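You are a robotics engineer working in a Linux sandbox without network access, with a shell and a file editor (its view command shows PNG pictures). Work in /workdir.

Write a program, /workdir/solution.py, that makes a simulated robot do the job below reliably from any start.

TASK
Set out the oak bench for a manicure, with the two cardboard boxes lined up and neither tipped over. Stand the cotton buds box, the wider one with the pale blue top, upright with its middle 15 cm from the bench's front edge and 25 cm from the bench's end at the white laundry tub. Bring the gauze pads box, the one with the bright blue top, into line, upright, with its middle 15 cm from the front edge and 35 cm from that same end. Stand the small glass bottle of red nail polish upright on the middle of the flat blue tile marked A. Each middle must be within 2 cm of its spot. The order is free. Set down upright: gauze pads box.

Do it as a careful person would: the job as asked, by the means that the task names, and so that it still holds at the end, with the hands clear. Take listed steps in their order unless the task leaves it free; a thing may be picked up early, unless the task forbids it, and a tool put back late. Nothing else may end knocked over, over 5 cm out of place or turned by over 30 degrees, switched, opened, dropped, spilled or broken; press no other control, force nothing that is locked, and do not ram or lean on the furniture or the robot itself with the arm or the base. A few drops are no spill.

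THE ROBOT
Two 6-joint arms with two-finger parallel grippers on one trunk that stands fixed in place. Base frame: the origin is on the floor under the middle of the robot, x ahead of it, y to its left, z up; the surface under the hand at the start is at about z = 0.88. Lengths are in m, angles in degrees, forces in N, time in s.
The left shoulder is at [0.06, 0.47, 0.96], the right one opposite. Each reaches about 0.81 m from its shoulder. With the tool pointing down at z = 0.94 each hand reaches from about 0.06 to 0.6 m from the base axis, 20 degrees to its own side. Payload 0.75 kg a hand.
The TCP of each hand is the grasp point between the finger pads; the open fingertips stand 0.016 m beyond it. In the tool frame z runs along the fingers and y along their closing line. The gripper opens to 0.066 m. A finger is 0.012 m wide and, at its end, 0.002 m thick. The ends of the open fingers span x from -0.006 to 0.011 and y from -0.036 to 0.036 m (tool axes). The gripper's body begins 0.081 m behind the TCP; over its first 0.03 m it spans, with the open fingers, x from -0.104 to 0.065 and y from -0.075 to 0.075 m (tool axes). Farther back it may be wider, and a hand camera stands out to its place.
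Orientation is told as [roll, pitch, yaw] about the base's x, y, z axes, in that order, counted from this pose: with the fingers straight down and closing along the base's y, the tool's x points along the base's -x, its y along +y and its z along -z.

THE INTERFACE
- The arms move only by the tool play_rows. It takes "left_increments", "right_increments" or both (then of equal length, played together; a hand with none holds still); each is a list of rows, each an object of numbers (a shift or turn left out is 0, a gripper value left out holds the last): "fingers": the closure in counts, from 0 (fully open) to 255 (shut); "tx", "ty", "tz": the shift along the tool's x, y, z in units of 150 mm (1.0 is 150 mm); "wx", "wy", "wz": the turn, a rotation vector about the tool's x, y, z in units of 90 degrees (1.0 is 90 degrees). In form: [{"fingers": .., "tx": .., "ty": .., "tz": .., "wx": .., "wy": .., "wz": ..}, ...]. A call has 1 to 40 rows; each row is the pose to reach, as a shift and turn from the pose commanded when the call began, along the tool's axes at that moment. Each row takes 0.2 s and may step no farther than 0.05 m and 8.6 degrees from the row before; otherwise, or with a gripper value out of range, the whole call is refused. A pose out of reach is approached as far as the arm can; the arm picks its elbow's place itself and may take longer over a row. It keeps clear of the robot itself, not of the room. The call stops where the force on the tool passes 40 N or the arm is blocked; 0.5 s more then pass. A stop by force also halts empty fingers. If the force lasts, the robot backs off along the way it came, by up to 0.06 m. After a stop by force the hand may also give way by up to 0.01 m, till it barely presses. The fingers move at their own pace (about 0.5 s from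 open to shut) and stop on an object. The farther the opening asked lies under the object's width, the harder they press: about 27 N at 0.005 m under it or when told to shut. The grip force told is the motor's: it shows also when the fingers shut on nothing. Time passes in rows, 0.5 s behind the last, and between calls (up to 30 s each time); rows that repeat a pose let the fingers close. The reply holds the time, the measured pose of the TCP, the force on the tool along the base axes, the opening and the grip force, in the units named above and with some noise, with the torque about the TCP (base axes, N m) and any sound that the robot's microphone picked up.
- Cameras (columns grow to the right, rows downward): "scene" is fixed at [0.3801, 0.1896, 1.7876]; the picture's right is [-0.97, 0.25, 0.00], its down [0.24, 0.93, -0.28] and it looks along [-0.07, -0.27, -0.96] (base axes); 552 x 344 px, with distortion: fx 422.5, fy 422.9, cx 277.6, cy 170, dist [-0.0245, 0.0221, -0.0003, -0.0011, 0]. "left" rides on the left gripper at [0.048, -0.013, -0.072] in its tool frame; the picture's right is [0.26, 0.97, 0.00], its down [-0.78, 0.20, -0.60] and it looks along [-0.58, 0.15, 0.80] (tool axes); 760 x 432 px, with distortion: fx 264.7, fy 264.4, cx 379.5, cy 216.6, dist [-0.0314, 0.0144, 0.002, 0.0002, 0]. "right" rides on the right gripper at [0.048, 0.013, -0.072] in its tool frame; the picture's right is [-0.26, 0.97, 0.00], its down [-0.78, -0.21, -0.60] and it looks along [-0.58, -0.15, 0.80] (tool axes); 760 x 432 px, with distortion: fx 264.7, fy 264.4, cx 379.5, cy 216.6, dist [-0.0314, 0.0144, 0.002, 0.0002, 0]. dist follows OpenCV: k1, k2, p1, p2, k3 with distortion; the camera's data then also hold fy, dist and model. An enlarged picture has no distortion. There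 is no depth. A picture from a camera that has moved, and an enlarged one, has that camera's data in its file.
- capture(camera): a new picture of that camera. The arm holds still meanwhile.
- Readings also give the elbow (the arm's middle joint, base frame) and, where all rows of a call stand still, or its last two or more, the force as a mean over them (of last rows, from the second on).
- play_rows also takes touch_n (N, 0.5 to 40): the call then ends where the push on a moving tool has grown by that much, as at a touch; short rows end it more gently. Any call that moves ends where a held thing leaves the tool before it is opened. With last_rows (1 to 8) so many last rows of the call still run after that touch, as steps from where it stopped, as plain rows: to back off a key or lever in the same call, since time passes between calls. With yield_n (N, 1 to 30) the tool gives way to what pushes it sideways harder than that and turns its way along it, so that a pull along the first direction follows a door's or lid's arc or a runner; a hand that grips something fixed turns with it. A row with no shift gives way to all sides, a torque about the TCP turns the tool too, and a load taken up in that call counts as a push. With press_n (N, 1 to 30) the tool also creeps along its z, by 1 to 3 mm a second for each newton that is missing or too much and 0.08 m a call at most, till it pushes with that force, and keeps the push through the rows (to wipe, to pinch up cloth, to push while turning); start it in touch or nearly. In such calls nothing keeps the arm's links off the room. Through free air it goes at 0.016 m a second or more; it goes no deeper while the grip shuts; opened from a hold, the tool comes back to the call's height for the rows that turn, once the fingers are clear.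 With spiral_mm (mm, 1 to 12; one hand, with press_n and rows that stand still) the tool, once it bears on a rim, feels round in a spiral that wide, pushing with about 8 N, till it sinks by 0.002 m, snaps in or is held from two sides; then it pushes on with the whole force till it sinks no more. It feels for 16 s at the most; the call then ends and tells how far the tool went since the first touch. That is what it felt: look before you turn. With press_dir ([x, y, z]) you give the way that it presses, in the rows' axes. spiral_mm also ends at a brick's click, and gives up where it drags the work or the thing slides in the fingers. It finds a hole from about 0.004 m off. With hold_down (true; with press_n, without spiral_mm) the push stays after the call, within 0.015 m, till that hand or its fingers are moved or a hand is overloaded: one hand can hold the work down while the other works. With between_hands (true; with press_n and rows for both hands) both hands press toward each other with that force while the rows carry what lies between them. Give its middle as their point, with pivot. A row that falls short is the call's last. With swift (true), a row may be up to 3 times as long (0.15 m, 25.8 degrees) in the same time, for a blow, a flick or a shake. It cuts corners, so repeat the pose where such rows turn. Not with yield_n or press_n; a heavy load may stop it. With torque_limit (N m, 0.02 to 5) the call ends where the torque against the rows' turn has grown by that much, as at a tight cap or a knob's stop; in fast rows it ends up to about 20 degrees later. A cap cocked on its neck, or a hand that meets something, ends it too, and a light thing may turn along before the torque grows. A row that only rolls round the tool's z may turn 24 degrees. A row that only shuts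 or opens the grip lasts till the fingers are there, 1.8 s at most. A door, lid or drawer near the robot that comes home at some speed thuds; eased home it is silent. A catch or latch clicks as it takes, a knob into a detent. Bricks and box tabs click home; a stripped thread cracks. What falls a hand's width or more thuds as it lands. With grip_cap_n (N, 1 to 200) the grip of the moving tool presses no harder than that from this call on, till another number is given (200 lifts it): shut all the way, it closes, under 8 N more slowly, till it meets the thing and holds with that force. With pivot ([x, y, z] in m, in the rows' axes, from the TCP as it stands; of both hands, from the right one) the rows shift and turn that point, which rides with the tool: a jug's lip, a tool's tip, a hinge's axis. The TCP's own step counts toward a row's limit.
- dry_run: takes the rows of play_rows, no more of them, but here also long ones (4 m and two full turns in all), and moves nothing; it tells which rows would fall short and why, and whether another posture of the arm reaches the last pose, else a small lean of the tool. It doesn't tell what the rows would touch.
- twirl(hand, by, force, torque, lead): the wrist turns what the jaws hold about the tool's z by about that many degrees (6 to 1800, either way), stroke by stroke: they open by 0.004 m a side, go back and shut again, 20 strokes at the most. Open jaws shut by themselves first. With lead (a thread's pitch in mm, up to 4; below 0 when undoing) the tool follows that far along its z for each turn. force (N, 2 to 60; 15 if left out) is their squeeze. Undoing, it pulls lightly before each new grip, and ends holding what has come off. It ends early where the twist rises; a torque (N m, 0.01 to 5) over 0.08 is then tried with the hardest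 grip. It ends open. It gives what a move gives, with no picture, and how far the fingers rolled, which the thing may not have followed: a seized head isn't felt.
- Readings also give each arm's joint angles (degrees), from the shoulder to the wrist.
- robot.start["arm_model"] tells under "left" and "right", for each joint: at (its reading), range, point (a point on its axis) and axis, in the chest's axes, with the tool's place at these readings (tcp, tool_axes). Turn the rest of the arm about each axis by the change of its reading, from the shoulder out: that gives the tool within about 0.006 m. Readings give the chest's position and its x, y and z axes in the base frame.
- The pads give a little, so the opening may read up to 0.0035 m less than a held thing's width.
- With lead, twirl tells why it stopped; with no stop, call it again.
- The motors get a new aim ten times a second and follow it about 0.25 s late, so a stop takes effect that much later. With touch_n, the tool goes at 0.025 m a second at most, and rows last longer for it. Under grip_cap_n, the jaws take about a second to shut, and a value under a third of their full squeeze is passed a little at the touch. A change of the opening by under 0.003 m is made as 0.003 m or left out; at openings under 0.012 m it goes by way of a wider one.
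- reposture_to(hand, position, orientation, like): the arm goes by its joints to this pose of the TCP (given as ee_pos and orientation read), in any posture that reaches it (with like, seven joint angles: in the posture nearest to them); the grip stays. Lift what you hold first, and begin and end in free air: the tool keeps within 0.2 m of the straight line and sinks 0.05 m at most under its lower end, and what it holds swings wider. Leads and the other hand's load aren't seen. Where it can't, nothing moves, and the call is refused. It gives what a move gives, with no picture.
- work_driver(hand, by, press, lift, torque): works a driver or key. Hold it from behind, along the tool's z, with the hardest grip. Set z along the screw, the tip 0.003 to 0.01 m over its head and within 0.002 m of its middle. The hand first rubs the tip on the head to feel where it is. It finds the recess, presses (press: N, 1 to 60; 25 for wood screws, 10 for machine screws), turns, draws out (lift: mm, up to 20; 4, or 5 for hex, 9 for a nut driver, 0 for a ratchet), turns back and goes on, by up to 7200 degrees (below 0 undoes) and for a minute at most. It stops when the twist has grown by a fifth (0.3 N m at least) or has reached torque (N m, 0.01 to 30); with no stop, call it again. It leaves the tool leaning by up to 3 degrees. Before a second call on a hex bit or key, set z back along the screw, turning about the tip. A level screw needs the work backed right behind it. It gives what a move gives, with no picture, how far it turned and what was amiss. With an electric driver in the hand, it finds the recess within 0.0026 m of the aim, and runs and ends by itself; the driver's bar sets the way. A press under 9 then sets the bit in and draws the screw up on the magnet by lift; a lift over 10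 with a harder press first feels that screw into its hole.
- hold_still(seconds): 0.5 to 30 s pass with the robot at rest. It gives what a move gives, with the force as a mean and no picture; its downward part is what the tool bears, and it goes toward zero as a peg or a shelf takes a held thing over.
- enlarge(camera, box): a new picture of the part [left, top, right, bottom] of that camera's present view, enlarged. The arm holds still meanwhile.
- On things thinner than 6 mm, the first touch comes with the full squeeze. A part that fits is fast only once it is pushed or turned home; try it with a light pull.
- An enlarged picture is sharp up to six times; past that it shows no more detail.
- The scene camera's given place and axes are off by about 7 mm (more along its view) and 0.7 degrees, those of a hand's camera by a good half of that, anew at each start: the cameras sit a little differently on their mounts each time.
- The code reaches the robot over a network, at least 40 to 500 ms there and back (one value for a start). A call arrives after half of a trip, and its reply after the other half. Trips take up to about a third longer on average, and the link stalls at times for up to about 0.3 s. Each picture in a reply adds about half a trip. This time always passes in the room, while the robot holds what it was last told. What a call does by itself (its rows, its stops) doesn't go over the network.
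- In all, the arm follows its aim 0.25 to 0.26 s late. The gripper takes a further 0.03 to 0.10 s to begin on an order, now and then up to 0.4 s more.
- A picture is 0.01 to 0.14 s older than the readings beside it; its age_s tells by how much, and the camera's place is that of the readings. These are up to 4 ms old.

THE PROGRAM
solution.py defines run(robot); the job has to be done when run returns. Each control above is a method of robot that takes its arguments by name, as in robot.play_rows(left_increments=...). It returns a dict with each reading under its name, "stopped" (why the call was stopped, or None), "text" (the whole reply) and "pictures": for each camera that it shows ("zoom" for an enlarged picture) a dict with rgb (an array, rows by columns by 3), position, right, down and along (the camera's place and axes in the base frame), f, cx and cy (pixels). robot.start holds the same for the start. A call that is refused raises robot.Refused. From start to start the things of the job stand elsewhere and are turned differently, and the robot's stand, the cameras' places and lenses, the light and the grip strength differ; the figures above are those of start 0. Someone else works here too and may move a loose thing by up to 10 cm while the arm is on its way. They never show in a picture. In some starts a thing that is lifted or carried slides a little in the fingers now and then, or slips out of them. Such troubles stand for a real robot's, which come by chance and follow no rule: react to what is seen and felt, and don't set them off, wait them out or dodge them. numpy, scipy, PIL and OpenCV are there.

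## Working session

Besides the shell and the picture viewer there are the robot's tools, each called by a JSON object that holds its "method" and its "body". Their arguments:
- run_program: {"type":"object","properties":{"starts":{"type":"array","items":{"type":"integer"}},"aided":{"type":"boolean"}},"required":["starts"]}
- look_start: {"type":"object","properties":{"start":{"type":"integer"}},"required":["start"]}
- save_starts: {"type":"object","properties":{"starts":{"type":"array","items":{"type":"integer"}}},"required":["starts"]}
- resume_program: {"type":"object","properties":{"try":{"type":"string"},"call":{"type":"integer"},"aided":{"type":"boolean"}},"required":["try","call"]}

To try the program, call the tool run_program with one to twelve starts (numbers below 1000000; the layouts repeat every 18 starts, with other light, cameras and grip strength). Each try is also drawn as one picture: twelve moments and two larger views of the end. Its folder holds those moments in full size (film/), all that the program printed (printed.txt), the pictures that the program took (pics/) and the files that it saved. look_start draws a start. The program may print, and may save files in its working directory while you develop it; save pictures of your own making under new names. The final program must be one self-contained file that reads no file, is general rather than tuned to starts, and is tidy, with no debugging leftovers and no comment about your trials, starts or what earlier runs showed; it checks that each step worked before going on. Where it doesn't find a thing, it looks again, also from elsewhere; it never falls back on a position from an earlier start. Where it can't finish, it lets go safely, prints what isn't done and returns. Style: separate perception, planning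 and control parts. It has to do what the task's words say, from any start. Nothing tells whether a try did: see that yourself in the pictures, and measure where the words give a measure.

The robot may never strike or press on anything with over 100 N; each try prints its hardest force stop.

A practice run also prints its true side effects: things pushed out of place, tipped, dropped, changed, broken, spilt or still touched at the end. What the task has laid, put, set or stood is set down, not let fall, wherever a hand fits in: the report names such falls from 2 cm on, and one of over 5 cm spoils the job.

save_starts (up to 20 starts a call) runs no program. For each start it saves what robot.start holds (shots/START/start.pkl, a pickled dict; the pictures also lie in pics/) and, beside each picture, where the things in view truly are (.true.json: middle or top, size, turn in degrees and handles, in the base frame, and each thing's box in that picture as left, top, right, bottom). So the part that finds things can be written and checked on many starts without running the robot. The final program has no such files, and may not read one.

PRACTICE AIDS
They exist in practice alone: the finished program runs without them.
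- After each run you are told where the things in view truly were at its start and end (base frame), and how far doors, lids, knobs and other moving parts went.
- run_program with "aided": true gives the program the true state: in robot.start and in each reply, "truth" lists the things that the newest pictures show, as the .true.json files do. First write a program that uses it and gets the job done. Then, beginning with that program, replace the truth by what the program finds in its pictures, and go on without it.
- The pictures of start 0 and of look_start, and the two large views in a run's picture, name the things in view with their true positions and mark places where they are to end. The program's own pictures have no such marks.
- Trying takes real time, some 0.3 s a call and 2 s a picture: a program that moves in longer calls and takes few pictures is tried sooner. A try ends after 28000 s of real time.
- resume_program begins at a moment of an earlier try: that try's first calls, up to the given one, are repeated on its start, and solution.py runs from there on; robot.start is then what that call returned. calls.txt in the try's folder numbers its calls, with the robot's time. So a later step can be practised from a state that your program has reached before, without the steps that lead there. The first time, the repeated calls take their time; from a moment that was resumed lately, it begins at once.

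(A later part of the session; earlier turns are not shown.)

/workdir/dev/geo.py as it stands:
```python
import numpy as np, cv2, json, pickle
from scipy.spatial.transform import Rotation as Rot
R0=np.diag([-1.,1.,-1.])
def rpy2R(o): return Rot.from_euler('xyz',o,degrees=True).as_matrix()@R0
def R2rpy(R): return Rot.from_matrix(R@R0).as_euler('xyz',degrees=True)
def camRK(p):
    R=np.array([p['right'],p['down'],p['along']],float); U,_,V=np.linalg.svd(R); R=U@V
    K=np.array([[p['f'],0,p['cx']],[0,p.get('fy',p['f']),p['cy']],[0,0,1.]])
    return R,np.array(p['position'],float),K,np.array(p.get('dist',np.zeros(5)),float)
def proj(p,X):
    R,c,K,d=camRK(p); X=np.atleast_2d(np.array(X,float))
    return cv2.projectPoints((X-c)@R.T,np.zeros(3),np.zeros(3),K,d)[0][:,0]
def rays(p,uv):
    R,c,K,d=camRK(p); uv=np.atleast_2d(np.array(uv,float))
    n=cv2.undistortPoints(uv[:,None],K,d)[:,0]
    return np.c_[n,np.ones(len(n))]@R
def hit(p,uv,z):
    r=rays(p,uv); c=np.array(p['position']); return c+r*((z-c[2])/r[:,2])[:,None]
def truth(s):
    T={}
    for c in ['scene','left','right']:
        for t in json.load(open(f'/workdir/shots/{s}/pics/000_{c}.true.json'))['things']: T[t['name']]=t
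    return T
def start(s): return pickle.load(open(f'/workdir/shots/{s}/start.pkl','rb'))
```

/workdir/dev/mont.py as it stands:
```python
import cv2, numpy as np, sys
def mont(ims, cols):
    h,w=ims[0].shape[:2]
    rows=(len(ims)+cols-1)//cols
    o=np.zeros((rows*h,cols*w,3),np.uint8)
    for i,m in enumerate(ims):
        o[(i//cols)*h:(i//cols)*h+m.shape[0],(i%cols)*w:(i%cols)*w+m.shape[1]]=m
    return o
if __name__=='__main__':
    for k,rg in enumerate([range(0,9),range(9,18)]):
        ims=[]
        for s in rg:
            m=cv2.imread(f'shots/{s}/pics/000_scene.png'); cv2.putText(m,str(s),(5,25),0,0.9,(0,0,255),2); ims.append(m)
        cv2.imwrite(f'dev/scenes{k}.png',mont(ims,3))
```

```bash
cd /workdir && cat src/30_linkage.py src/40_plan.py
```

```text
# ---------------------------------------------------------------------------------------------
# Planning: what an arm can reach
# ---------------------------------------------------------------------------------------------

WRIST_AXES = np.array([[0.0, 0.0, -1.0], [0.0, 1.0, 0.0], [1.0, 0.0, 0.0]])
FULL_STRETCH = 0.58


def excess(amount, scale):
    """A cost that is zero up to zero and grows with the square beyond."""
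    return (np.maximum(amount, 0.0) / scale) ** 2


class Linkage:
    """An arm with its elbow up. Its angles: swing, shoulder, elbow, forearm roll, wrist bend, tool roll."""

    def __init__(self, model, chest):
        self.shoulder, elbow, wrist = chest.to_base(np.array(model["point"])[[1, 3, 5]])
        self.upper_arm = np.linalg.norm(elbow - self.shoulder)
        self.forearm = np.linalg.norm(wrist - elbow)

    def stretch(self, tool):
        return np.linalg.norm(tool.to_base(UP * WRIST_Z) - self.shoulder)

    def angles(self, tool):
        x, y, z = tool.to_base(UP * WRIST_Z) - self.shoulder
        a, b = self.upper_arm, self.forearm
        elbow = np.arccos(np.clip((x * x + y * y + z * z - a * a - b * b) / (2 * a * b), -1, 1))
        swing = np.arctan2(y, x)
        shoulder = -np.arctan2(z, np.hypot(x, y)) - np.arctan2(b * np.sin(elbow), a + b * np.cos(elbow))
        m = (yawed(swing) @ pitched(shoulder + elbow)).T @ tool.axes @ WRIST_AXES
        return np.array([swing, shoulder, elbow, np.arctan2(m[1, 0], -m[2, 0]),
                         np.arccos(np.clip(m[0, 0], -1, 1)), np.arctan2(m[0, 1], m[0, 2])])

    def tool(self, angles):
        swing, shoulder, elbow, forearm_roll, bend, tool_roll = angles
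        upper, fore = yawed(swing) @ pitched(shoulder), yawed(swing) @ pitched(shoulder + elbow)
        wrist = self.shoulder + self.upper_arm * upper[:, 0] + self.forearm * fore[:, 0]
        axes = fore @ turn([forearm_roll, 0, 0]) @ pitched(bend) @ turn([tool_roll, 0, 0]) @ WRIST_AXES.T
        return Frame(wrist - WRIST_Z * axes[:, 2], axes)

    def strain(self, tool, spare=0.0):
        """How awkward a pose is: about 0 where it is easy, infinite where it is out of the question."""
        stretch = self.stretch(tool)
        if not 0.2 < stretch < FULL_STRETCH + 2 * spare:
            return np.inf
        forearm_roll, bend, tool_roll = self.angles(tool)[3:] / DEGREE
        if not 14 - 700 * spare < bend < 118 or abs(forearm_roll) > 95 or abs(tool_roll) > 150:
            return np.inf
        return (excess(stretch - 0.53, 0.035) + excess(30 - bend, 15)
                + excess(abs(forearm_roll), 70) + excess(abs(tool_roll), 150))


# ---------------------------------------------------------------------------------------------
# Planning: goals, grips and ways across the bench
# ---------------------------------------------------------------------------------------------

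CARRY_HEIGHT = 0.025
STAND_OFF = 0.09
LEAST_GAP = 0.003
RELAY_COST = 5.0
ORDER = (BOTTLE, COTTON, GAUZE)


@dataclass(frozen=True, eq=False)
class Move:
    """One pick and place. The grip is the tool's frame in the thing's own frame."""
    thing: Thing
    hand: str
    grip: Frame
    start: np.ndarray
    end: np.ndarray
    cost: float
    to_goal: bool = True


def filled(low, high, spacing):
    return lattice(*[np.linspace(a, b, int(np.ceil((b - a) / spacing)) + 1) for a, b in zip(low, high)])


def hand_points(opening):
    """Points all over the hand, in the tool frame."""
    fingers = [finger_corners(side, opening) for side in (-1, 1)]
    points = [np.unique((finger[:, None] + finger).reshape(-1, 3) / 2, axis=0) for finger in fingers]
    return np.vstack(points + [filled(*block, 0.025) for block in HAND_BLOCKS])


def thing_points(thing):
    """Points all round a thing's sides, in its own frame."""
    half = np.array(thing.size) * [0.5, 0.5, 0.0]
    points = filled(-half, half + UP * thing.size[2], 0.022)
    return points[np.isclose(np.abs(points[:, :2]), half[:2]).any(axis=1)]


def gap_to(points, thing, frame):
    """The least distance of points (along the last axis but one) from the block that holds a thing."""
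    half = np.array(thing.size) / 2
    beyond = np.abs(frame.to_own(points) - UP * half[2]) - half
    return (np.linalg.norm(np.maximum(beyond, 0), axis=-1) + np.minimum(beyond.max(axis=-1), 0)).min(axis=-1)


def backed_off(tool, distance):
    """A tool drawn back along its fingers, and a little upward."""
    return tool.nudged(distance * (0.15 * UP - tool.axes[:, 2]))


def grips_for(thing):
    """(cost, grip) pairs: the fingers close across the thing's y and lean along its x."""
    if thing.shape == "bottle":
        leans, offsets, height = np.arange(15, 61, 5), [0.0], 0.059
    else:
        leans, offsets, height = np.arange(0, 51, 7), span(0.033, 0.011), thing.size[2] - 0.022
    return [(excess(lean, 45) + excess(abs(offset), 0.014),
             Frame(np.array([offset, 0.0, height]), pitched(-lean * DEGREE) @ TOOL_DOWN))
            for lean in leans for offset in offsets]


def goal_of(thing, layout, bench):
    """Where a thing belongs: the bottle on the tile, a box lengthwise along the front edge."""
    if thing is BOTTLE:
        return layout[TILE].copy()
    return np.array([*standing(bench).to_base(np.array([*SPOTS[thing], 0.0]))[:2], bench[2] + np.pi / 2])


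def is_set_out(thing, layout, bench, tolerance):
    if thing not in layout or thing is BOTTLE and TILE not in layout:
        return False
    error = layout[thing] - goal_of(thing, layout, bench)
    return np.linalg.norm(error[:2]) < tolerance and abs(wrap(error[2], SYMMETRY[thing.shape])) < 10 * DEGREE


class Planner:
    """Plans for one layout of the things."""

    OPEN_HAND = hand_points(FULL_OPENING)

    def __init__(self, linkages, layout, bench, clutter):
        self.linkages, self.layout, self.bench = linkages, layout, bench
        self.frames = {thing: placed(thing, pose, layout) for thing, pose in layout.items()}
        self.free_room = cv2.distanceTransform((~clutter).astype(np.uint8), cv2.DIST_L2, 3) * CELL

    def _gap(self, points, ignored):
        gaps = [gap_to(points, thing, frame) for thing, frame in self.frames.items() if thing not in ignored]
        return np.min(gaps + [np.ones(points.shape[:-2])], axis=0)

    def _room_for(self, thing, pose):
        """How much room a thing would have at a pose."""
        ignored = (thing, TILE) if thing is BOTTLE else (thing,)
        return self._gap(placed(thing, pose, self.layout).to_base(thing_points(thing)), ignored)

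    def destination(self, thing):
        """The goal; for a box, shifted a little away from its neighbour's so that the two never rub."""
        goal = goal_of(thing, self.layout, self.bench)
        if thing is BOTTLE:
            return goal
        away = unit(goal - goal_of(GAUZE if thing is COTTON else COTTON, self.layout, self.bench))
        choices = [goal + shift * away for shift in (0.003, 0.005, 0.007, 0.009)]
        return next((pose for pose in choices if self._room_for(thing, pose) > 0.012), choices[-1])

    def stance_cost(self, thing, hand, grip, pose, spare=0.0):
        """The cost of reaching in to hold a thing that stands at a pose, with `spare` metres of leniency."""
        frame = placed(thing, pose, self.layout)
        tool = frame @ grip
        strain = max(self.linkages[hand].strain(station, spare)
                     for station in (tool, tool.nudged(UP * CARRY_HEIGHT), backed_off(tool, STAND_OFF)))
        if np.isinf(strain):
            return np.inf
        points = np.vstack([backed_off(tool, back).to_base(self.OPEN_HAND) for back in (0.0, 0.03, 0.06)])
        points = points[points[:, 2] < BENCH_Z + 0.11]
        gap = min(self._gap(points, (thing,)), gap_to(points, thing, frame), points[:, 2].min() - BENCH_Z - 0.012)
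        return strain + excess(0.012 - gap, 0.004) if gap + spare > LEAST_GAP else np.inf

    def _yaws(self, thing, hand, pose):
        """The yaws that describe a thing at a pose equally well, and so the sides to come from."""
        if thing.shape == "box":
            return [wrap(pose[2]), wrap(pose[2] + np.pi)]
        x, y = pose[:2] - self.linkages[hand].shoulder[:2]
        return np.arctan2(y, x) + span(45 * DEGREE, 15 * DEGREE)

    def _stances(self, thing, pose, grips):
        """For each hand and grip that works at a pose: its (cost, pose) from the best side."""
        stances = {}
        for hand, (_, grip) in itertools.product(HANDS, grips):
            poses = [np.array([*pose[:2], yaw]) for yaw in self._yaws(thing, hand, pose)]
            costs = [self.stance_cost(thing, hand, grip, choice) for choice in poses]
            if np.isfinite(min(costs)):
                stances[hand, grip] = (min(costs), poses[np.argmin(costs)])
        return stances

    @staticmethod
    def _cheapest(thing, grips, picks, places):
        moves = [Move(thing, hand, grip, picks[hand, grip][1], places[hand, grip][1],
                      cost + picks[hand, grip][0] + places[hand, grip][0])
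                 for hand, (cost, grip) in itertools.product(HANDS, grips)
                 if (hand, grip) in picks and (hand, grip) in places]
        return min(moves, key=lambda move: move.cost, default=None)

    def _spare_spots(self, thing):
        """Poses on bare bench, clear of the other things, about where both hands reach."""
        places = lattice(self.bench[0] + np.arange(0.10, 0.30, 0.045), span(0.12, 0.04))
        cells = np.round((places - GRID[0, 0]) / CELL).astype(int)
        poses = [np.array([*place, self.bench[2] + np.pi / 2]) for place, cell in zip(places, cells)
                 if self.free_room[tuple(cell)] > thing.size[0] / 2]
        return [pose for pose in poses
                if self._gap(standing(pose).to_base(thing_points(thing)), (thing,)) > 0.025]

    def next_move(self, undone):
        """The move to make next: to a goal if that is easy, else by way of a spare spot. None if stuck."""
        options, moves = {}, []
        for thing in undone:
            grips, goal = grips_for(thing), self.destination(thing)
            picks, places = self._stances(thing, self.layout[thing], grips), {}
            if self._room_for(thing, goal) > LEAST_GAP:
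                places = self._stances(thing, goal, grips)
            options[thing] = (grips, picks, places)
            direct = self._cheapest(thing, grips, picks, places)
            if direct and direct.cost < RELAY_COST:
                return direct
            moves += [direct] if direct else []
            moves += self._relays(thing, grips, picks, places) if places else []
            if moves and min(move.cost for move in moves) < 2 * RELAY_COST:
                break
        if not moves:
            moves = [move for thing, (grips, picks, _) in options.items() for move in self._relays(thing, grips, picks)]
        return min(moves, key=lambda move: move.cost, default=None)

    def _relays(self, thing, grips, picks, places=None):
        """Moves to spare spots, each with the cost of going on from there to `places`, if given."""
        moves = []
        for spot in self._spare_spots(thing):
            if np.linalg.norm(spot[:2] - self.layout[thing][:2]) < 0.03:
                continue
            stances = self._stances(thing, spot, grips)
            legs = [self._cheapest(thing, grips, picks, stances)]
            legs += [self._cheapest(thing, grips, stances, places)] if places else []
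            if all(legs):
                length = sum(np.linalg.norm(leg.end[:2] - leg.start[:2]) for leg in legs)
                moves.append(replace(legs[0], cost=sum(leg.cost for leg in legs) + 3 * length + 2, to_goal=False))
        return moves

    def redirected(self, move):
        """A move under way, with its end brought up to date or, if that has become unfit, replaced."""
        thing = move.thing
        ends = [(move.end, False)]
        if move.to_goal:
            ends = [(self.destination(thing), True)] if thing is not BOTTLE or TILE in self.layout else []
        spares = sorted(self._spare_spots(thing), key=lambda spot: np.linalg.norm(spot[:2] - move.end[:2]))
        for end, to_goal in ends + [(spot, False) for spot in [move.start, *spares]]:
            yaw = move.end[2] + wrap(end[2] - move.end[2], SYMMETRY[thing.shape])
            for pose in [np.array([*end[:2], choice]) for choice in (yaw, *self._yaws(thing, move.hand, end))]:
                if (abs(wrap(pose[2] - move.end[2])) < np.pi / 2 and self._room_for(thing, pose) > LEAST_GAP
                        and np.isfinite(self.stance_cost(thing, move.hand, move.grip, pose, spare=0.004))):
                    return replace(move, end=pose, to_goal=to_goal)
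        return replace(move, end=move.start, to_goal=False)

    def carry_way(self, move, start):
        """The frames that the held thing passes, just over the bench and round all that stands on it."""
        thing, end = move.thing, move.end
        level = max(BENCH_Z + CARRY_HEIGHT, *(placed(thing, pose, self.layout).origin[2] + 0.016 for pose in (start, end)))

        def yaw_at(places):
            gone, left = (np.linalg.norm(places - pose[:2], axis=-1) for pose in (start, end))
            return start[2] + wrap(end[2] - start[2]) * gone / np.maximum(gone + left, 1e-9)

        def carried(points, places):
            spun = (points[:, 0] + 1j * points[:, 1]) * np.exp(1j * yaw_at(places))[:, None]
            flat = np.stack([spun.real, spun.imag], axis=-1) + places[:, None]
            return np.dstack([flat, np.broadcast_to(level + points[:, 2], spun.shape)])

        low, high = np.minimum(start, end)[:2] - 0.14, np.maximum(start, end)[:2] + 0.14
        within = ((GRID > low) & (GRID < high)).all(axis=2)
        places = GRID[within]
        points = np.vstack([thing_points(thing), move.grip.to_base(hand_points(thing.size[1]))])
        gaps = self._gap(carried(points[points[:, 2] < 0.09], places), (thing, TILE) if thing is BOTTLE else (thing,))
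        wrists = carried(move.grip.to_base(UP * WRIST_Z)[None], places)[:, 0]
        stretch = np.linalg.norm(wrists - self.linkages[move.hand].shoulder, axis=1)
        tolls = (1 + excess(0.035 - gaps, 0.01) + excess(0.008 - gaps, 0.0005) + excess(stretch - 0.56, 0.005)
                 + excess(0.04 - self.free_room[within], 0.02) + excess(self.bench[0] + 0.09 - places[:, 0], 0.01))
        way = cheapest_way(places, tolls, start[:2], end[:2])
        return [standing([*place, yaw], level) for place, yaw in zip(way, yaw_at(way))]


def cheapest_way(places, tolls, start, end):
    """A smooth line from start to end over grid places, each of which has a toll for each metre."""
    tree = KDTree(places)
    a, b = tree.query_pairs(2.3 * CELL, output_type="ndarray").T
    weights = np.linalg.norm(places[a] - places[b], axis=1) * (tolls[a] + tolls[b])
    first, last = tree.query([start, end])[1]
    graph = sparse.coo_matrix((weights, (a, b)), shape=(len(places),) * 2)
    _, toward_end = dijkstra(graph, directed=False, indices=last, return_predecessors=True)
    way = [start]
    while first != last and (first := toward_end[first]) != last:
        way.append(places[first])
    way = np.array(way + [end])
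    for _ in range(2):
        way[1:-1] = (way[:-2] + 2 * way[1:-1] + way[2:]) / 4
    return way
```

```bash
cd /workdir && cat src/50_arm.py src/60_job.py; cat dev/wrap.py dev/build.sh
```

```text
# ---------------------------------------------------------------------------------------------
# Control: the arms
# ---------------------------------------------------------------------------------------------

TRAVEL_Z = 1.045
SHUT, OPEN = 255, 0
GRIP_FORCE = 10.0


class Setback(Exception):
    """A step did not go as planned."""


class Rig:
    """The robot, and its latest readings."""

    def __init__(self, robot):
        self.robot, self.reply = robot, robot.start

    def act(self, control, **arguments):
        try:
            self.reply = getattr(self.robot, control)(**arguments)
        except self.robot.Refused as refusal:
            raise Setback(f"a move was refused ({refusal})") from refusal
        return self.reply

    def picture(self, camera, box=None):
        if box is None:
            return self.robot.capture(camera=camera)["pictures"][camera]
        return self.robot.enlarge(camera=camera, box=box)["pictures"]["zoom"]


def apart(a, b):
    """The distance and the angle between two frames."""
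    return np.linalg.norm(a.origin - b.origin), np.linalg.norm(rotvec_of(b.axes @ a.axes.T))


def between(a, b, share):
    return a.nudged(share * (b.origin - a.origin), share * rotvec_of(b.axes @ a.axes.T))


def paced(stations, stride):
    """Frames along a line of stations, at most `stride` apart, and closer at its start and end."""
    spans = [max(np.array(apart(a, b)) / [stride, 6 * DEGREE]) + 1e-9 for a, b in zip(stations, stations[1:])]
    marks = np.concatenate([[0.0], np.cumsum(spans)])
    steps = np.array([0.35, 0.7] + [1.0] * max(0, int(np.ceil(marks[-1] - 1.9))) + [0.6, 0.25])
    frames = []
    for mark in np.cumsum(steps) / steps.sum() * marks[-1]:
        k = min(np.searchsorted(marks, mark), len(spans)) - 1
        frames.append(between(stations[k], stations[k + 1], (mark - marks[k]) / spans[k]))
    return frames


class Arm:
    """Brings a hand to given readings.

    Each soft joint comes to rest off its command by a lag that depends on the way it last
    turned. The commands make up for these lags, which are measured anew after each free move.
    """

    def __init__(self, rig, hand):
        start = rig.robot.start
        chest = Frame(np.array(start["chest position"]), np.array(start["chest axes"]).T)
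        self.rig, self.hand = rig, hand
        self.linkage = Linkage(start["arm_model"][hand], chest)
        self.rising_lags = np.radians([-0.1, 0.2, -0.1, -0.15, -0.3, -0.15])
        self.falling_lags = np.radians([0.15, 1.9, 0.85, 0.1, 0.35, 0.25])
        self.rising = np.ones(6, bool)
        self.command = None

    @property
    def tool(self):
        return read_tool(self.rig.reply, self.hand)

    @property
    def opening(self):
        return self.rig.reply[self.hand + "_grip_width"]

    def _lag_scales(self, tool):
        """The shoulder's lag in lifting grows with the arm's overhang."""
        overhang = np.linalg.norm((tool.to_base(UP * WRIST_Z) - self.linkage.shoulder)[:2])
        return np.where(self.rising, 1.0, [1.0, overhang / 0.4, 1.0, 1.0, 1.0, 1.0])

    def _anchor(self):
        """Makes the commanded pose known, by commanding the pose that the hand is in."""
        reply, here = self.rig.reply, self.tool
        self.rig.act("reposture_to", hand=self.hand, position=reply[self.hand + "_ee_pos"],
                     orientation=reply[self.hand + "_orientation"], like=reply[self.hand + "_joint angles"])
        self.command = here

    def _commands_for(self, tools):
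        """The commands that lead through `tools`, and how far each joint then has last run."""
        reached, command = self.linkage.angles(self.tool), self.linkage.angles(self.command)
        commands, runs = [self.command], np.zeros(6)
        for tool in tools:
            change = self.linkage.angles(tool) - reached
            goes_on = (change > 0) == self.rising
            turning = np.abs(change) > np.where(goes_on, 0.04, 0.12) * DEGREE
            runs = np.where(turning, runs * goes_on + np.abs(change), runs)
            self.rising = np.where(turning, change > 0, self.rising)
            reached = reached + change * turning
            lags = np.where(self.rising, self.rising_lags, self.falling_lags) * self._lag_scales(tool)
            command = np.where(turning, reached - lags, command)
            last, target = commands[-1], self.linkage.tool(command)
            count = int(max(np.array(apart(last, target)) / [0.048, 8.3 * DEGREE])) + 1
            commands += [between(last, target, (k + 1) / count) for k in range(count)]
        return commands[1:], runs

    def _play(self, commands, fingers=None, **options):
        rows = []
        for command in commands:
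            step = self.command.inverse() @ command
            values = np.concatenate([step.origin / 0.15, rotvec_of(step.axes) / (np.pi / 2)])
            rows.append(dict(zip(("tx", "ty", "tz", "wx", "wy", "wz"), values.tolist())))
            if fingers is not None:
                rows[-1]["fingers"] = fingers
        reply = self.rig.act("play_rows", **{self.hand + "_increments": rows}, **options)
        self.command = commands[-1]
        if reply["stopped"] or any("out of reach" in name for name in reply):
            self.command = None
            raise Setback(f"the {self.hand} arm stopped short ({reply['stopped'] or 'out of reach'})")

    def follow(self, tools, free=True):
        """Passes through readings, one a row. The move is free unless it ends against something."""
        if self.command is None:
            self._anchor()
        commands, runs = self._commands_for(tools)
        commands.append(commands[-1])
        for first in range(0, len(commands), 40):
            self._play(commands[first:first + 40])
        if free:
            lags = (self.linkage.angles(self.tool) - self.linkage.angles(self.command)) / self._lag_scales(self.tool)
            weights = 0.7 * (runs > 0.5 * DEGREE)
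            for known, side in ((self.rising_lags, self.rising), (self.falling_lags, ~self.rising)):
                known += weights * side * np.clip(lags - known, -DEGREE, DEGREE)

    def go(self, *stations, stride=0.03, free=True):
        self.follow(paced([self.tool, *stations], stride), free)

    def settle(self, tool, tolerances):
        """Corrects what is left between the reading and a pose close by, given tolerances along its axes."""
        for _ in range(2):
            if (np.abs(tool.to_own(self.tool.origin)) > tolerances).any() or apart(self.tool, tool)[1] > 1.5 * DEGREE:
                self.follow([tool])

    def travel(self, tool):
        """Goes to a pose by a way well over the things on the bench."""
        self.go(*[station.nudged(UP * max(0.0, TRAVEL_Z - station.origin[2])) for station in (self.tool, tool)], tool)

    def set_fingers(self, closure):
        if self.command is None:
            self._anchor()
        self._play([self.command] * 2, closure, grip_cap_n=GRIP_FORCE)


# ---------------------------------------------------------------------------------------------
# Control: looking, and the steps of the job
# ---------------------------------------------------------------------------------------------

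PARKED = {"left": Frame(np.array([0.30, 0.50, 1.12]), TOOL_DOWN),
          "right": Frame(np.array([0.28, -0.42, 1.12]), TOOL_DOWN)}
LOOKOUTS = [(hand, Frame(np.array(place), yawed(heading * DEGREE) @ TOOL_DOWN)) for hand, place, heading in (
    ("right", (0.33, -0.25, 1.12), -70), ("right", (0.30, -0.15, 1.12), 0), ("right", (0.36, -0.20, 1.12), 60),
    ("left", (0.30, 0.15, 1.12), 0), ("left", (0.36, 0.32, 1.12), -70))]
ALL_PARTS = {*THINGS, *BENCH_EDGES}
NEEDS = {BOTTLE: {BOTTLE, TILE}, COTTON: {COTTON, *BENCH_EDGES}, GAUZE: {GAUZE, *BENCH_EDGES}}
CLOSE_ENOUGH = 0.013
MOST_MOVES = 16


@dataclass(frozen=True, eq=False)
class Load:
    """A thing in a hand. The grip is the tool's frame in the thing's own frame."""
    thing: Thing
    hand: str
    grip: Frame


class Job:
    """Sets out the things one at a time, looking before and after each step."""

    def __init__(self, robot):
        self.rig = Rig(robot)
        self.arms = {hand: Arm(self.rig, hand) for hand in HANDS}
        self.scene = Picture(robot.start["pictures"]["scene"])
        self.survey = Survey(self.scene)
        self.load = None

    # Looking

    def _mount(self, hand, data):
        picture, tool = Picture(data), self.arms[hand].tool
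        return locate_hand_camera(picture, tool) or tool.inverse() @ picture.given

    def _take_in(self, camera, data):
        load, hulls = self.load, []
        if load:
            hull = load.grip.to_own(corners(load.thing, 0.005))
            if camera == "scene":
                hulls = [self.survey.true_tool(load.hand, self.arms[load.hand].tool).to_base(hull)]
            elif camera == load.hand:
                hulls = [hull]
        if camera == "scene":
            view = scene_view(self.survey, data, self.rig.reply, hulls)
        else:
            view = hand_view(self.survey, camera, data, self.rig.reply, hulls)
        return self.survey.take_in(view, load and load.thing)

    def look(self, camera):
        return self._take_in(camera, self.rig.picture(camera))

    def look_closely(self, places):
        """Looks at an enlarged part of the scene camera's view that holds the given places."""
        scene = self.scene
        points = (np.array([place[:2] for place in places])[:, None] + lattice(*[[-0.09, 0.09]] * 2)).reshape(-1, 2)
        pixels = scene.project(scene.given, np.column_stack([points, np.full(len(points), BENCH_Z + 0.04)]))
        box = np.clip([pixels.min(axis=0), pixels.max(axis=0)], 0, [scene.width, scene.height]).astype(int)
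        if (box[1] - box[0]).min() < 20:
            return set()
        return self._take_in("scene", self.rig.picture("scene", box.ravel().tolist()))

    def park(self):
        for hand, arm in self.arms.items():
            if apart(arm.tool, PARKED[hand])[0] > 0.03:
                arm.travel(PARKED[hand])

    def survey_bench(self):
        """With the hands clear, finds all things anew. Whatever does not show is forgotten."""
        self.park()
        seen = self.look("scene") | self.survey.known.difference(THINGS)
        if not seen >= set(THINGS):
            seen |= self.look_closely([*self.survey.layout().values(), (0.35, -0.2), (0.58, 0.25)])
        for thing in set(THINGS) - seen:
            self.survey.forget(thing)
        for hand, tool in LOOKOUTS:
            if seen >= ALL_PARTS:
                break
            self.arms[hand].travel(tool)
            seen |= self.look(hand)
            self.arms[hand].travel(PARKED[hand])

    def planner(self):
        linkages = {hand: arm.linkage for hand, arm in self.arms.items()}
        return Planner(linkages, self.survey.layout(), self.survey.pose(BENCH), self.survey.clutter)

    # Moving one thing

    def _refreshed(self, move):
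        """The move with its start brought up to date, provided that the thing has stayed there."""
        pose, thing = self.survey.pose(move.thing), move.thing
        if pose is None:
            raise Setback(f"the {thing.name} is no longer where it was")
        twist = wrap(pose[2] - move.start[2], SYMMETRY[thing.shape])
        if np.linalg.norm(pose[:2] - move.start[:2]) > 0.02 or abs(twist) > 12 * DEGREE:
            raise Setback(f"the {thing.name} is no longer where it was")
        return replace(move, start=np.array([*pose[:2], move.start[2] + twist]))

    def _grip_reading(self, move, back):
        tool = placed(move.thing, move.start, self.survey.layout()) @ move.grip
        return self.survey.reading_for(move.hand, backed_off(tool, back))

    def pick(self, move):
        """Closes in on a thing by sight and grips it. Returns the move with its true start."""
        arm, thing = self.arms[move.hand], move.thing
        arm.travel(self._grip_reading(move, STAND_OFF))
        for back in (0.055, 0.0):
            if thing not in self.look(move.hand):
                raise Setback(f"the {thing.name} does not show in front of the hand")
            move = self._refreshed(move)
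            arm.go(self._grip_reading(move, back), stride=0.015)
        self.look(move.hand)
        move = self._refreshed(move)
        arm.settle(self._grip_reading(move, 0.0), (0.004, 0.002, 0.004))
        arm.set_fingers(SHUT)
        grip = placed(thing, move.start, self.survey.layout()).inverse() @ self.survey.true_tool(move.hand, arm.tool)
        self.load = Load(thing, move.hand, replace(grip, origin=grip.origin * [1, 0, 1]))
        self.survey.forget(thing)
        self.check_hold()
        return move

    def check_hold(self):
        load = self.load
        width = 2 * BOTTLE_CAP[0][0] if load.thing is BOTTLE else load.thing.size[1]
        if abs(self.arms[load.hand].opening - width + 0.001) > 0.005:
            raise Setback(f"the {load.thing.name} is not between the fingers")

    def _holding(self, frame):
        """The reading at which the load stands at `frame`."""
        return self.survey.reading_for(self.load.hand, frame @ self.load.grip)

    def carry(self, move):
        """Lifts the load a little and takes it over its destination, with stops to look ahead."""
        arm, here = self.arms[move.hand], move.start
        arm.go(self._holding(self.planner().carry_way(move, here)[0]), stride=0.01)
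        for _ in range(6):
            self.check_hold()
            self.look(move.hand)
            self.look("scene")
            planner = self.planner()
            move = planner.redirected(move)
            if np.linalg.norm(here[:2] - move.end[:2]) < 0.008:
                return move
            way = planner.carry_way(move, here)
            early = [frame for frame in way if np.linalg.norm(frame.origin[:2] - move.end[:2]) > 0.05]
            way = early if len(early) > 3 else way
            arm.go(*map(self._holding, way[1:]), stride=0.015)
            here = pose_of(way[-1])
        raise Setback(f"the place for the {move.thing.name} keeps changing")

    def set_down(self, move):
        """Lowers the load until the bench bears it, lets go and draws back."""
        arm = self.arms[move.hand]
        frame = placed(move.thing, move.end, self.survey.layout())
        arm.go(self._holding(frame.nudged(UP * 0.009)), stride=0.008)
        arm.settle(self._holding(frame.nudged(UP * 0.009)), (0.004, 0.003, 0.004))
        arm.go(self._holding(frame.nudged(-UP * 0.003)), stride=0.004, free=False)
        self.check_hold()
        self.survey.expect(move.thing, move.end)
        self.let_go(arm)

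    def let_go(self, arm):
        if arm.opening < FULL_OPENING - 0.003:
            arm.set_fingers(OPEN)
        self.load = None
        if arm.tool.origin[2] < BENCH_Z + 0.12:
            arm.go(backed_off(arm.tool, STAND_OFF), stride=0.015)

    # The whole job

    def undone(self, tolerance):
        layout, bench = self.survey.layout(), self.survey.pose(BENCH)
        return [thing for thing in ORDER if not is_set_out(thing, layout, bench, tolerance)]

    def do(self):
        pictures = self.rig.robot.start["pictures"]
        for hand in HANDS:
            self.survey.mounts[hand] = self._mount(hand, pictures[hand])
        for camera in ("scene", *HANDS):
            self._take_in(camera, pictures[camera])
        self.survey_bench()
        for _ in range(MOST_MOVES):
            ready = [thing for thing in self.undone(CLOSE_ENOUGH) if self.survey.known >= NEEDS[thing]]
            move = self.planner().next_move(ready)
            if move is None:
                break
            try:
                self.set_down(self.carry(self.pick(move)))
            except Setback as setback:
                print(f"Trying again: {setback}.")
                self.let_go(self.arms[move.hand])
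            self.survey_bench()
        for thing in self.undone(TOLERANCE):
            print(f"Not done: the {thing.name} is not on its spot.")


def run(robot):
    Job(robot).do()


# ---- dev logging ----
import pickle as _pk, time as _tm, traceback as _tb
_LOG=[]; _TXT=[]
def _say(*a): _TXT.append(' '.join(str(x) for x in a))
_SH={COTTON:'c',GAUZE:'g',TILE:'t',BOTTLE:'b',(BENCH,0):'F',(BENCH,1):'E'}
class _Spy:
    def __init__(s,r): s._r=r; s.start=r.start; s.Refused=r.Refused; _LOG.append(('start',{},r.start)); s.n=0
    def __getattr__(s,n):
        def f(**k):
            s.n+=1
            r=getattr(s._r,n)(**k); _LOG.append((n,k,r))
            if n in('play_rows','reposture_to','hold_still'):
                h=k.get('hand') or ('left' if 'left_increments' in k else 'right')
                _say(f"  #{s.n} {n[:4]} {h[0]} n{len(k.get(h+'_increments',[]))} t{r['t']} p{r[h+'_ee_pos']} o{r[h+'_orientation']} F{r[h+'_force']} w{r[h+'_grip_width']} g{r[h+'_grasp_force']}",r['stopped'] or '',{a:b for a,b in r.items() if not a.startswith(('left_','right_','chest','left joints','right joints')) and a not in('t','text','stopped','pictures','truth')} or '')
            return r
        return f
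def _wrap(cls,name,post=None,pre=None):
    old=getattr(cls,name)
    def new(self,*a,**k):
        if pre: pre(self,*a,**k)
        r=old(self,*a,**k)
        if post: post(self,r,*a,**k)
        return r
    setattr(cls,name,new)
def _mm(v): return np.round(np.array(v)*1e3,1).tolist()
def _fol(self,r,tools,*a,**k): _say('     err',_mm(self.tool.origin-tools[-1].origin),np.round(rotvec_of(self.tool.axes@tools[-1].axes.T)/DEGREE,1).tolist())
_wrap(Arm,'follow',_fol)
def _tk(self,r,view,*a,**k):
    _LOG.append(('state',{},dict(mean=self.mean.copy(),cov=self.cov.copy(),known=[_SH[x] for x in self.known],seen=[_SH[x] for x in r],source=view.source,mounts={h:(m.origin,m.axes) for h,m in self.mounts.items()},clear=view.picture.clear>.5,clutter=self.clutter.copy())))
    e=self.mean[self.at[view.source]]
    _say(f"  look{sum(x[0]=='state' for x in _LOG)-1} {view.source} {''.join(sorted(_SH[x] for x in r))} cost{self.cost:.0f} e{_mm(e[:3])}{np.round(e[3:]/DEGREE,1).tolist()}",*[f"{_SH.get(b,'B')}({p[0]:.3f},{p[1]:.3f},{p[2]/DEGREE:.0f})" for b,p in [(BENCH,self.pose(BENCH)),*self.layout().items()]])
_wrap(Survey,'take_in',_tk)
_wrap(Planner,'next_move',lambda s,m,*a,**k:_say('PLAN',m and f"{m.thing.name} {m.hand} lean{np.degrees(np.arccos(-m.grip.axes[2,2])):.0f} grip{_mm(m.grip.origin)} {np.round(m.start,3)}->{np.round(m.end,3)} cost{m.cost:.1f} {m.to_goal}"))
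for _n in ('pick','carry','set_down','let_go','survey_bench'): _wrap(Job,_n,pre=(lambda n:lambda *a,**k:_say(n.upper()))(_n))
_print=print
def print(*a): _say('PRINT',*a); _print(*a)
_run=run
def run(robot):
    t=_tm.process_time()
    try: _run(_Spy(robot))
    except Exception: _say(_tb.format_exc()); _print(_tb.format_exc()[-300:])
    finally:
        _say('cpu',_tm.process_time()-t)
        open('trace.txt','w').write('\n'.join(_TXT)+'\n'); _pk.dump(_LOG,open('log.pkl','wb'))
#!/bin/bash
cd /workdir
if [ "$1" = final ]; then cat src/*.py > solution.py; else cat src/*.py dev/wrap.py > solution.py; fi
python -c "import runpy; runpy.run_path('solution.py')"
```

```bash
cd /workdir; ls dev runs; cat dev/v.py dev/tr.py dev/rp.py dev/lib.py
```

```text
dev:
a1.py
base.py
build.sh
e1.py
e2.py
e3.py
fing.py
fing2.py
geo.py
kin.py
lag.py
lefts.png
lib.py
mont.py
ortho.png
rights.png
rp.py
scenes0.png
scenes1.png
t.png
t1.py
t2.py
t3.py
tab.py
tips.py
tr.py
v.py
wrap.py

runs:
002_start5
004_start0
005_start5
006_start22
006_start27
006_start5
007_start0
008_start0
008_start1
008_start6
009_start11
009_start16
009_start2
009_start3
009_start4
009_start8
# python v.py RUN look# ... : overlays of the logged estimate on the pictures
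from lib import *
LET={'c':COTTON,'g':GAUZE,'t':TILE,'b':BOTTLE,'F':(BENCH,0),'E':(BENCH,1)}
def looks(run):
    L=pickle.load(open(f'/workdir/runs/{run}/log.pkl','rb')); out=[]; st=L[0][2]; reply=st; pic=None; tr=None; n=0
    for name,k,r in L:
        if name=='state':
            data=pic if pic is not None else st['pictures'][r['source']]
            out.append(dict(state=r,data=data,reply=reply,truth=tr,start=st,call=n)); pic=None
        elif name in('capture','enlarge'): pic=list(r['pictures'].values())[0]; tr=r.get('truth'); n+=1
        elif name!='start': reply=r; n+=1
    return out
def survey_of(lk):
    r=lk['state']; S=Survey(Picture(lk['start']['pictures']['scene'])); S.mean=r['mean'].copy(); S.cov=r['cov'].copy(); S.known={LET[x] for x in r['known']}
    S.mounts={h:Frame(*m) for h,m in r['mounts'].items()}; S.clutter=r['clutter']; return S
def view_of(lk):
    r=lk['state']; P=Picture(lk['data']); P.clear=r['clear'].astype(np.float32)
    return View(P,r['source'],read_tool(lk['reply'],r['source']) if r['source'] in HANDS else None)
def tr_of(lk):
    t=lk['truth']; t=(t['things'] if isinstance(t,dict) else t) or []
    return {b:x for x in t for b,n in NAMES.items() if x['name']==n}
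if __name__=='__main__':
    LK=looks(sys.argv[1]); ims=[]
    for i in map(int,sys.argv[2:]):
        lk=LK[i]; m=draw(survey_of(lk),view_of(lk),{LET[x] for x in lk['state']['seen']}); cv2.putText(m,str(i),(5,25),0,.9,(0,0,255),2); ims.append(m)
        print(i,{short([b]):(x['centre'],x['yaw']) for b,x in tr_of(lk).items()})
    cv2.imwrite('/workdir/dev/t.png',mont(ims,2))
# python tr.py RUN [from to] : trace with the truth beside each look
from v import *
import re
run=sys.argv[1]; LK=looks(run); lines=open(f'/workdir/runs/{run}/trace.txt').read().split('\n')
a,b=(int(sys.argv[2]),int(sys.argv[3])) if len(sys.argv)>3 else (0,999); full=len(sys.argv)>4; cur=0; lastT={}
for l in lines:
    m=re.match(r'  look(\d+)',l)
    if m:
        cur=int(m.group(1)); T=tr_of(LK[cur]); ch=''
        for t,x in T.items():
            v=(x['centre'],x['yaw'])
            if lastT.get(t)!=v: ch+=f" {short([t])}={v[0]},{v[1]:.0f}".replace(', ',','); lastT[t]=v
        l=re.sub(r' B\(.*?\)','',l).replace(', ',',').replace('0.','.')+(' TRUE'+ch.replace('0.','.') if ch else '')
    elif l.startswith('     err') or l.startswith('  #'):
        if not full and not('stop' in l or 'reach' in l or '{' in l): continue
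        l=l.replace(', ',',')
    if a<=cur<=b: print(l[:330])
# replay: each logged look from the logged prior state with the current perception code
from v import *
def replay(run,which=None,verbose=True):
    LK=looks(run); res=[]
    for i,lk in enumerate(LK):
        if i==0 or which and i not in which: continue
        S=survey_of(LK[i-1]); S.mounts=survey_of(lk).mounts
        now={LET[x] for x in lk['state']['known']}
        v=view_of(lk); held=None
        for t in THINGS:
            if t in S.known and t not in now and lk['reply'].get(v.source+'_grip_width',min(lk['reply']['left_grip_width'],lk['reply']['right_grip_width']))<.05: S.forget(t); held=t
            if t not in S.known and t in now and v.source=='scene' and i>3: S.expect(t,lk['state']['mean'][S.at[t]]+[.004,-.003,.02])
        for j in range(i):
            if LK[j]['state']['source'] in HANDS: h=LK[j]['state']['source']; S.last_tools[h]=read_tool(LK[j]['reply'],h)
        info={}; old=S._sight_thing
        def spy(view,t):
            r=old(view,t); info[t]=r; return r
        S._sight_thing=spy
        t0=time.time(); seen=S.take_in(v,held); T=tr_of(lk); txt=''
        for t,(sg,vac) in info.items():
            if sg:
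                e=(S.pose(t)[:2]-T[t]['centre'][:2])*1e3 if t in T else [np.nan]*2
                txt+=f" {short([t])}:{sg.found}/{sg.in_view}/{sg.whole}({e[0]:.0f},{e[1]:.0f})"+('!!' if np.hypot(*e)>12 else '')
            elif vac: txt+=f" {short([t])}:VACATED"
        line=f"{i} {v.source[:1]} {''.join(sorted(lk['state']['seen']))}>{short(seen)} c{S.cost:.0f}{txt} {time.time()-t0:.1f}s"
        if verbose: print(line)
        res.append((line,S,v,seen))
    return res
if __name__=='__main__':
    res=replay(sys.argv[1],list(map(int,sys.argv[2:])))
    if len(sys.argv)>2: cv2.imwrite('/workdir/dev/t.png',mont([draw(S,v,seen) for l,S,v,seen in res],2))
import sys,glob,pickle,time,json; sys.path.insert(0,'/workdir/dev')
for _f in sorted(glob.glob('/workdir/src/[0-8]*.py')): exec(compile(open(_f).read(),_f,'exec'))
from geo import start,truth
from mont import mont
np.set_printoptions(suppress=True,linewidth=200,precision=1)
NAMES={COTTON:'cotton buds box',GAUZE:'gauze pads box',BOTTLE:'nail polish bottle',TILE:'bath letter tile'}
def corner(s):
    s%=18
    return np.array([.26 if s in(11,16) else .21,{2:-.51,3:-.51,9:-.51,17:-.51,7:-.41,11:-.41,12:-.41,8:-.36,16:-.31}.get(s,-.46),0])
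def tposes(s):
    T=truth(s%18); o={t:np.array([*T[n]['centre'][:2],np.radians(T[n]['yaw'])]) for t,n in NAMES.items()}; o[BENCH]=corner(s); return o
def draw(S,view,seen=None):
    P=view.picture; m=np.clip(P.rgb[...,::-1]*(.55+.45*P.clear[...,None]),0,255).astype(np.uint8).copy(); cam=S.camera(view,S.mean)
    for b in (*THINGS,BENCH):
        if S.pose(b) is None: continue
        F=S.frame(b); eye=F.to_own(cam.origin)
        for k,o in enumerate([bench_outline(eye,0),bench_outline(eye,1)] if b==BENCH else thing_outlines(b,eye)):
            ok=seen is None or ((b,k) if b==BENCH else b) in seen
            for u in P.project(cam,F.to_base(o.points)):
                if np.abs(u).max()<2000: cv2.circle(m,(int(round(u[0])),int(round(u[1]))),1,(0,200,0) if ok else (255,0,255),-1)
    o=np.zeros((432,760,3),np.uint8); o[:min(432,m.shape[0]),:min(760,m.shape[1])]=m[:432,:760]; return o
def short(seen): return ''.join(sorted((('F','E')[b[1]] if isinstance(b,tuple) else {COTTON:'c',GAUZE:'g',TILE:'t',BOTTLE:'b'}[b]) for b in seen))
def pin(S,s):
    for b,p in tposes(s).items():
        S.mean[S.at[b]]=p; S.cov=S._loosened(S.cov,b); S.cov[S.at[b],S.at[b]]=np.diag([.0004,.0004,.005])**2; S.known.add(b)
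    S.known|={(BENCH,0),(BENCH,1)}
```

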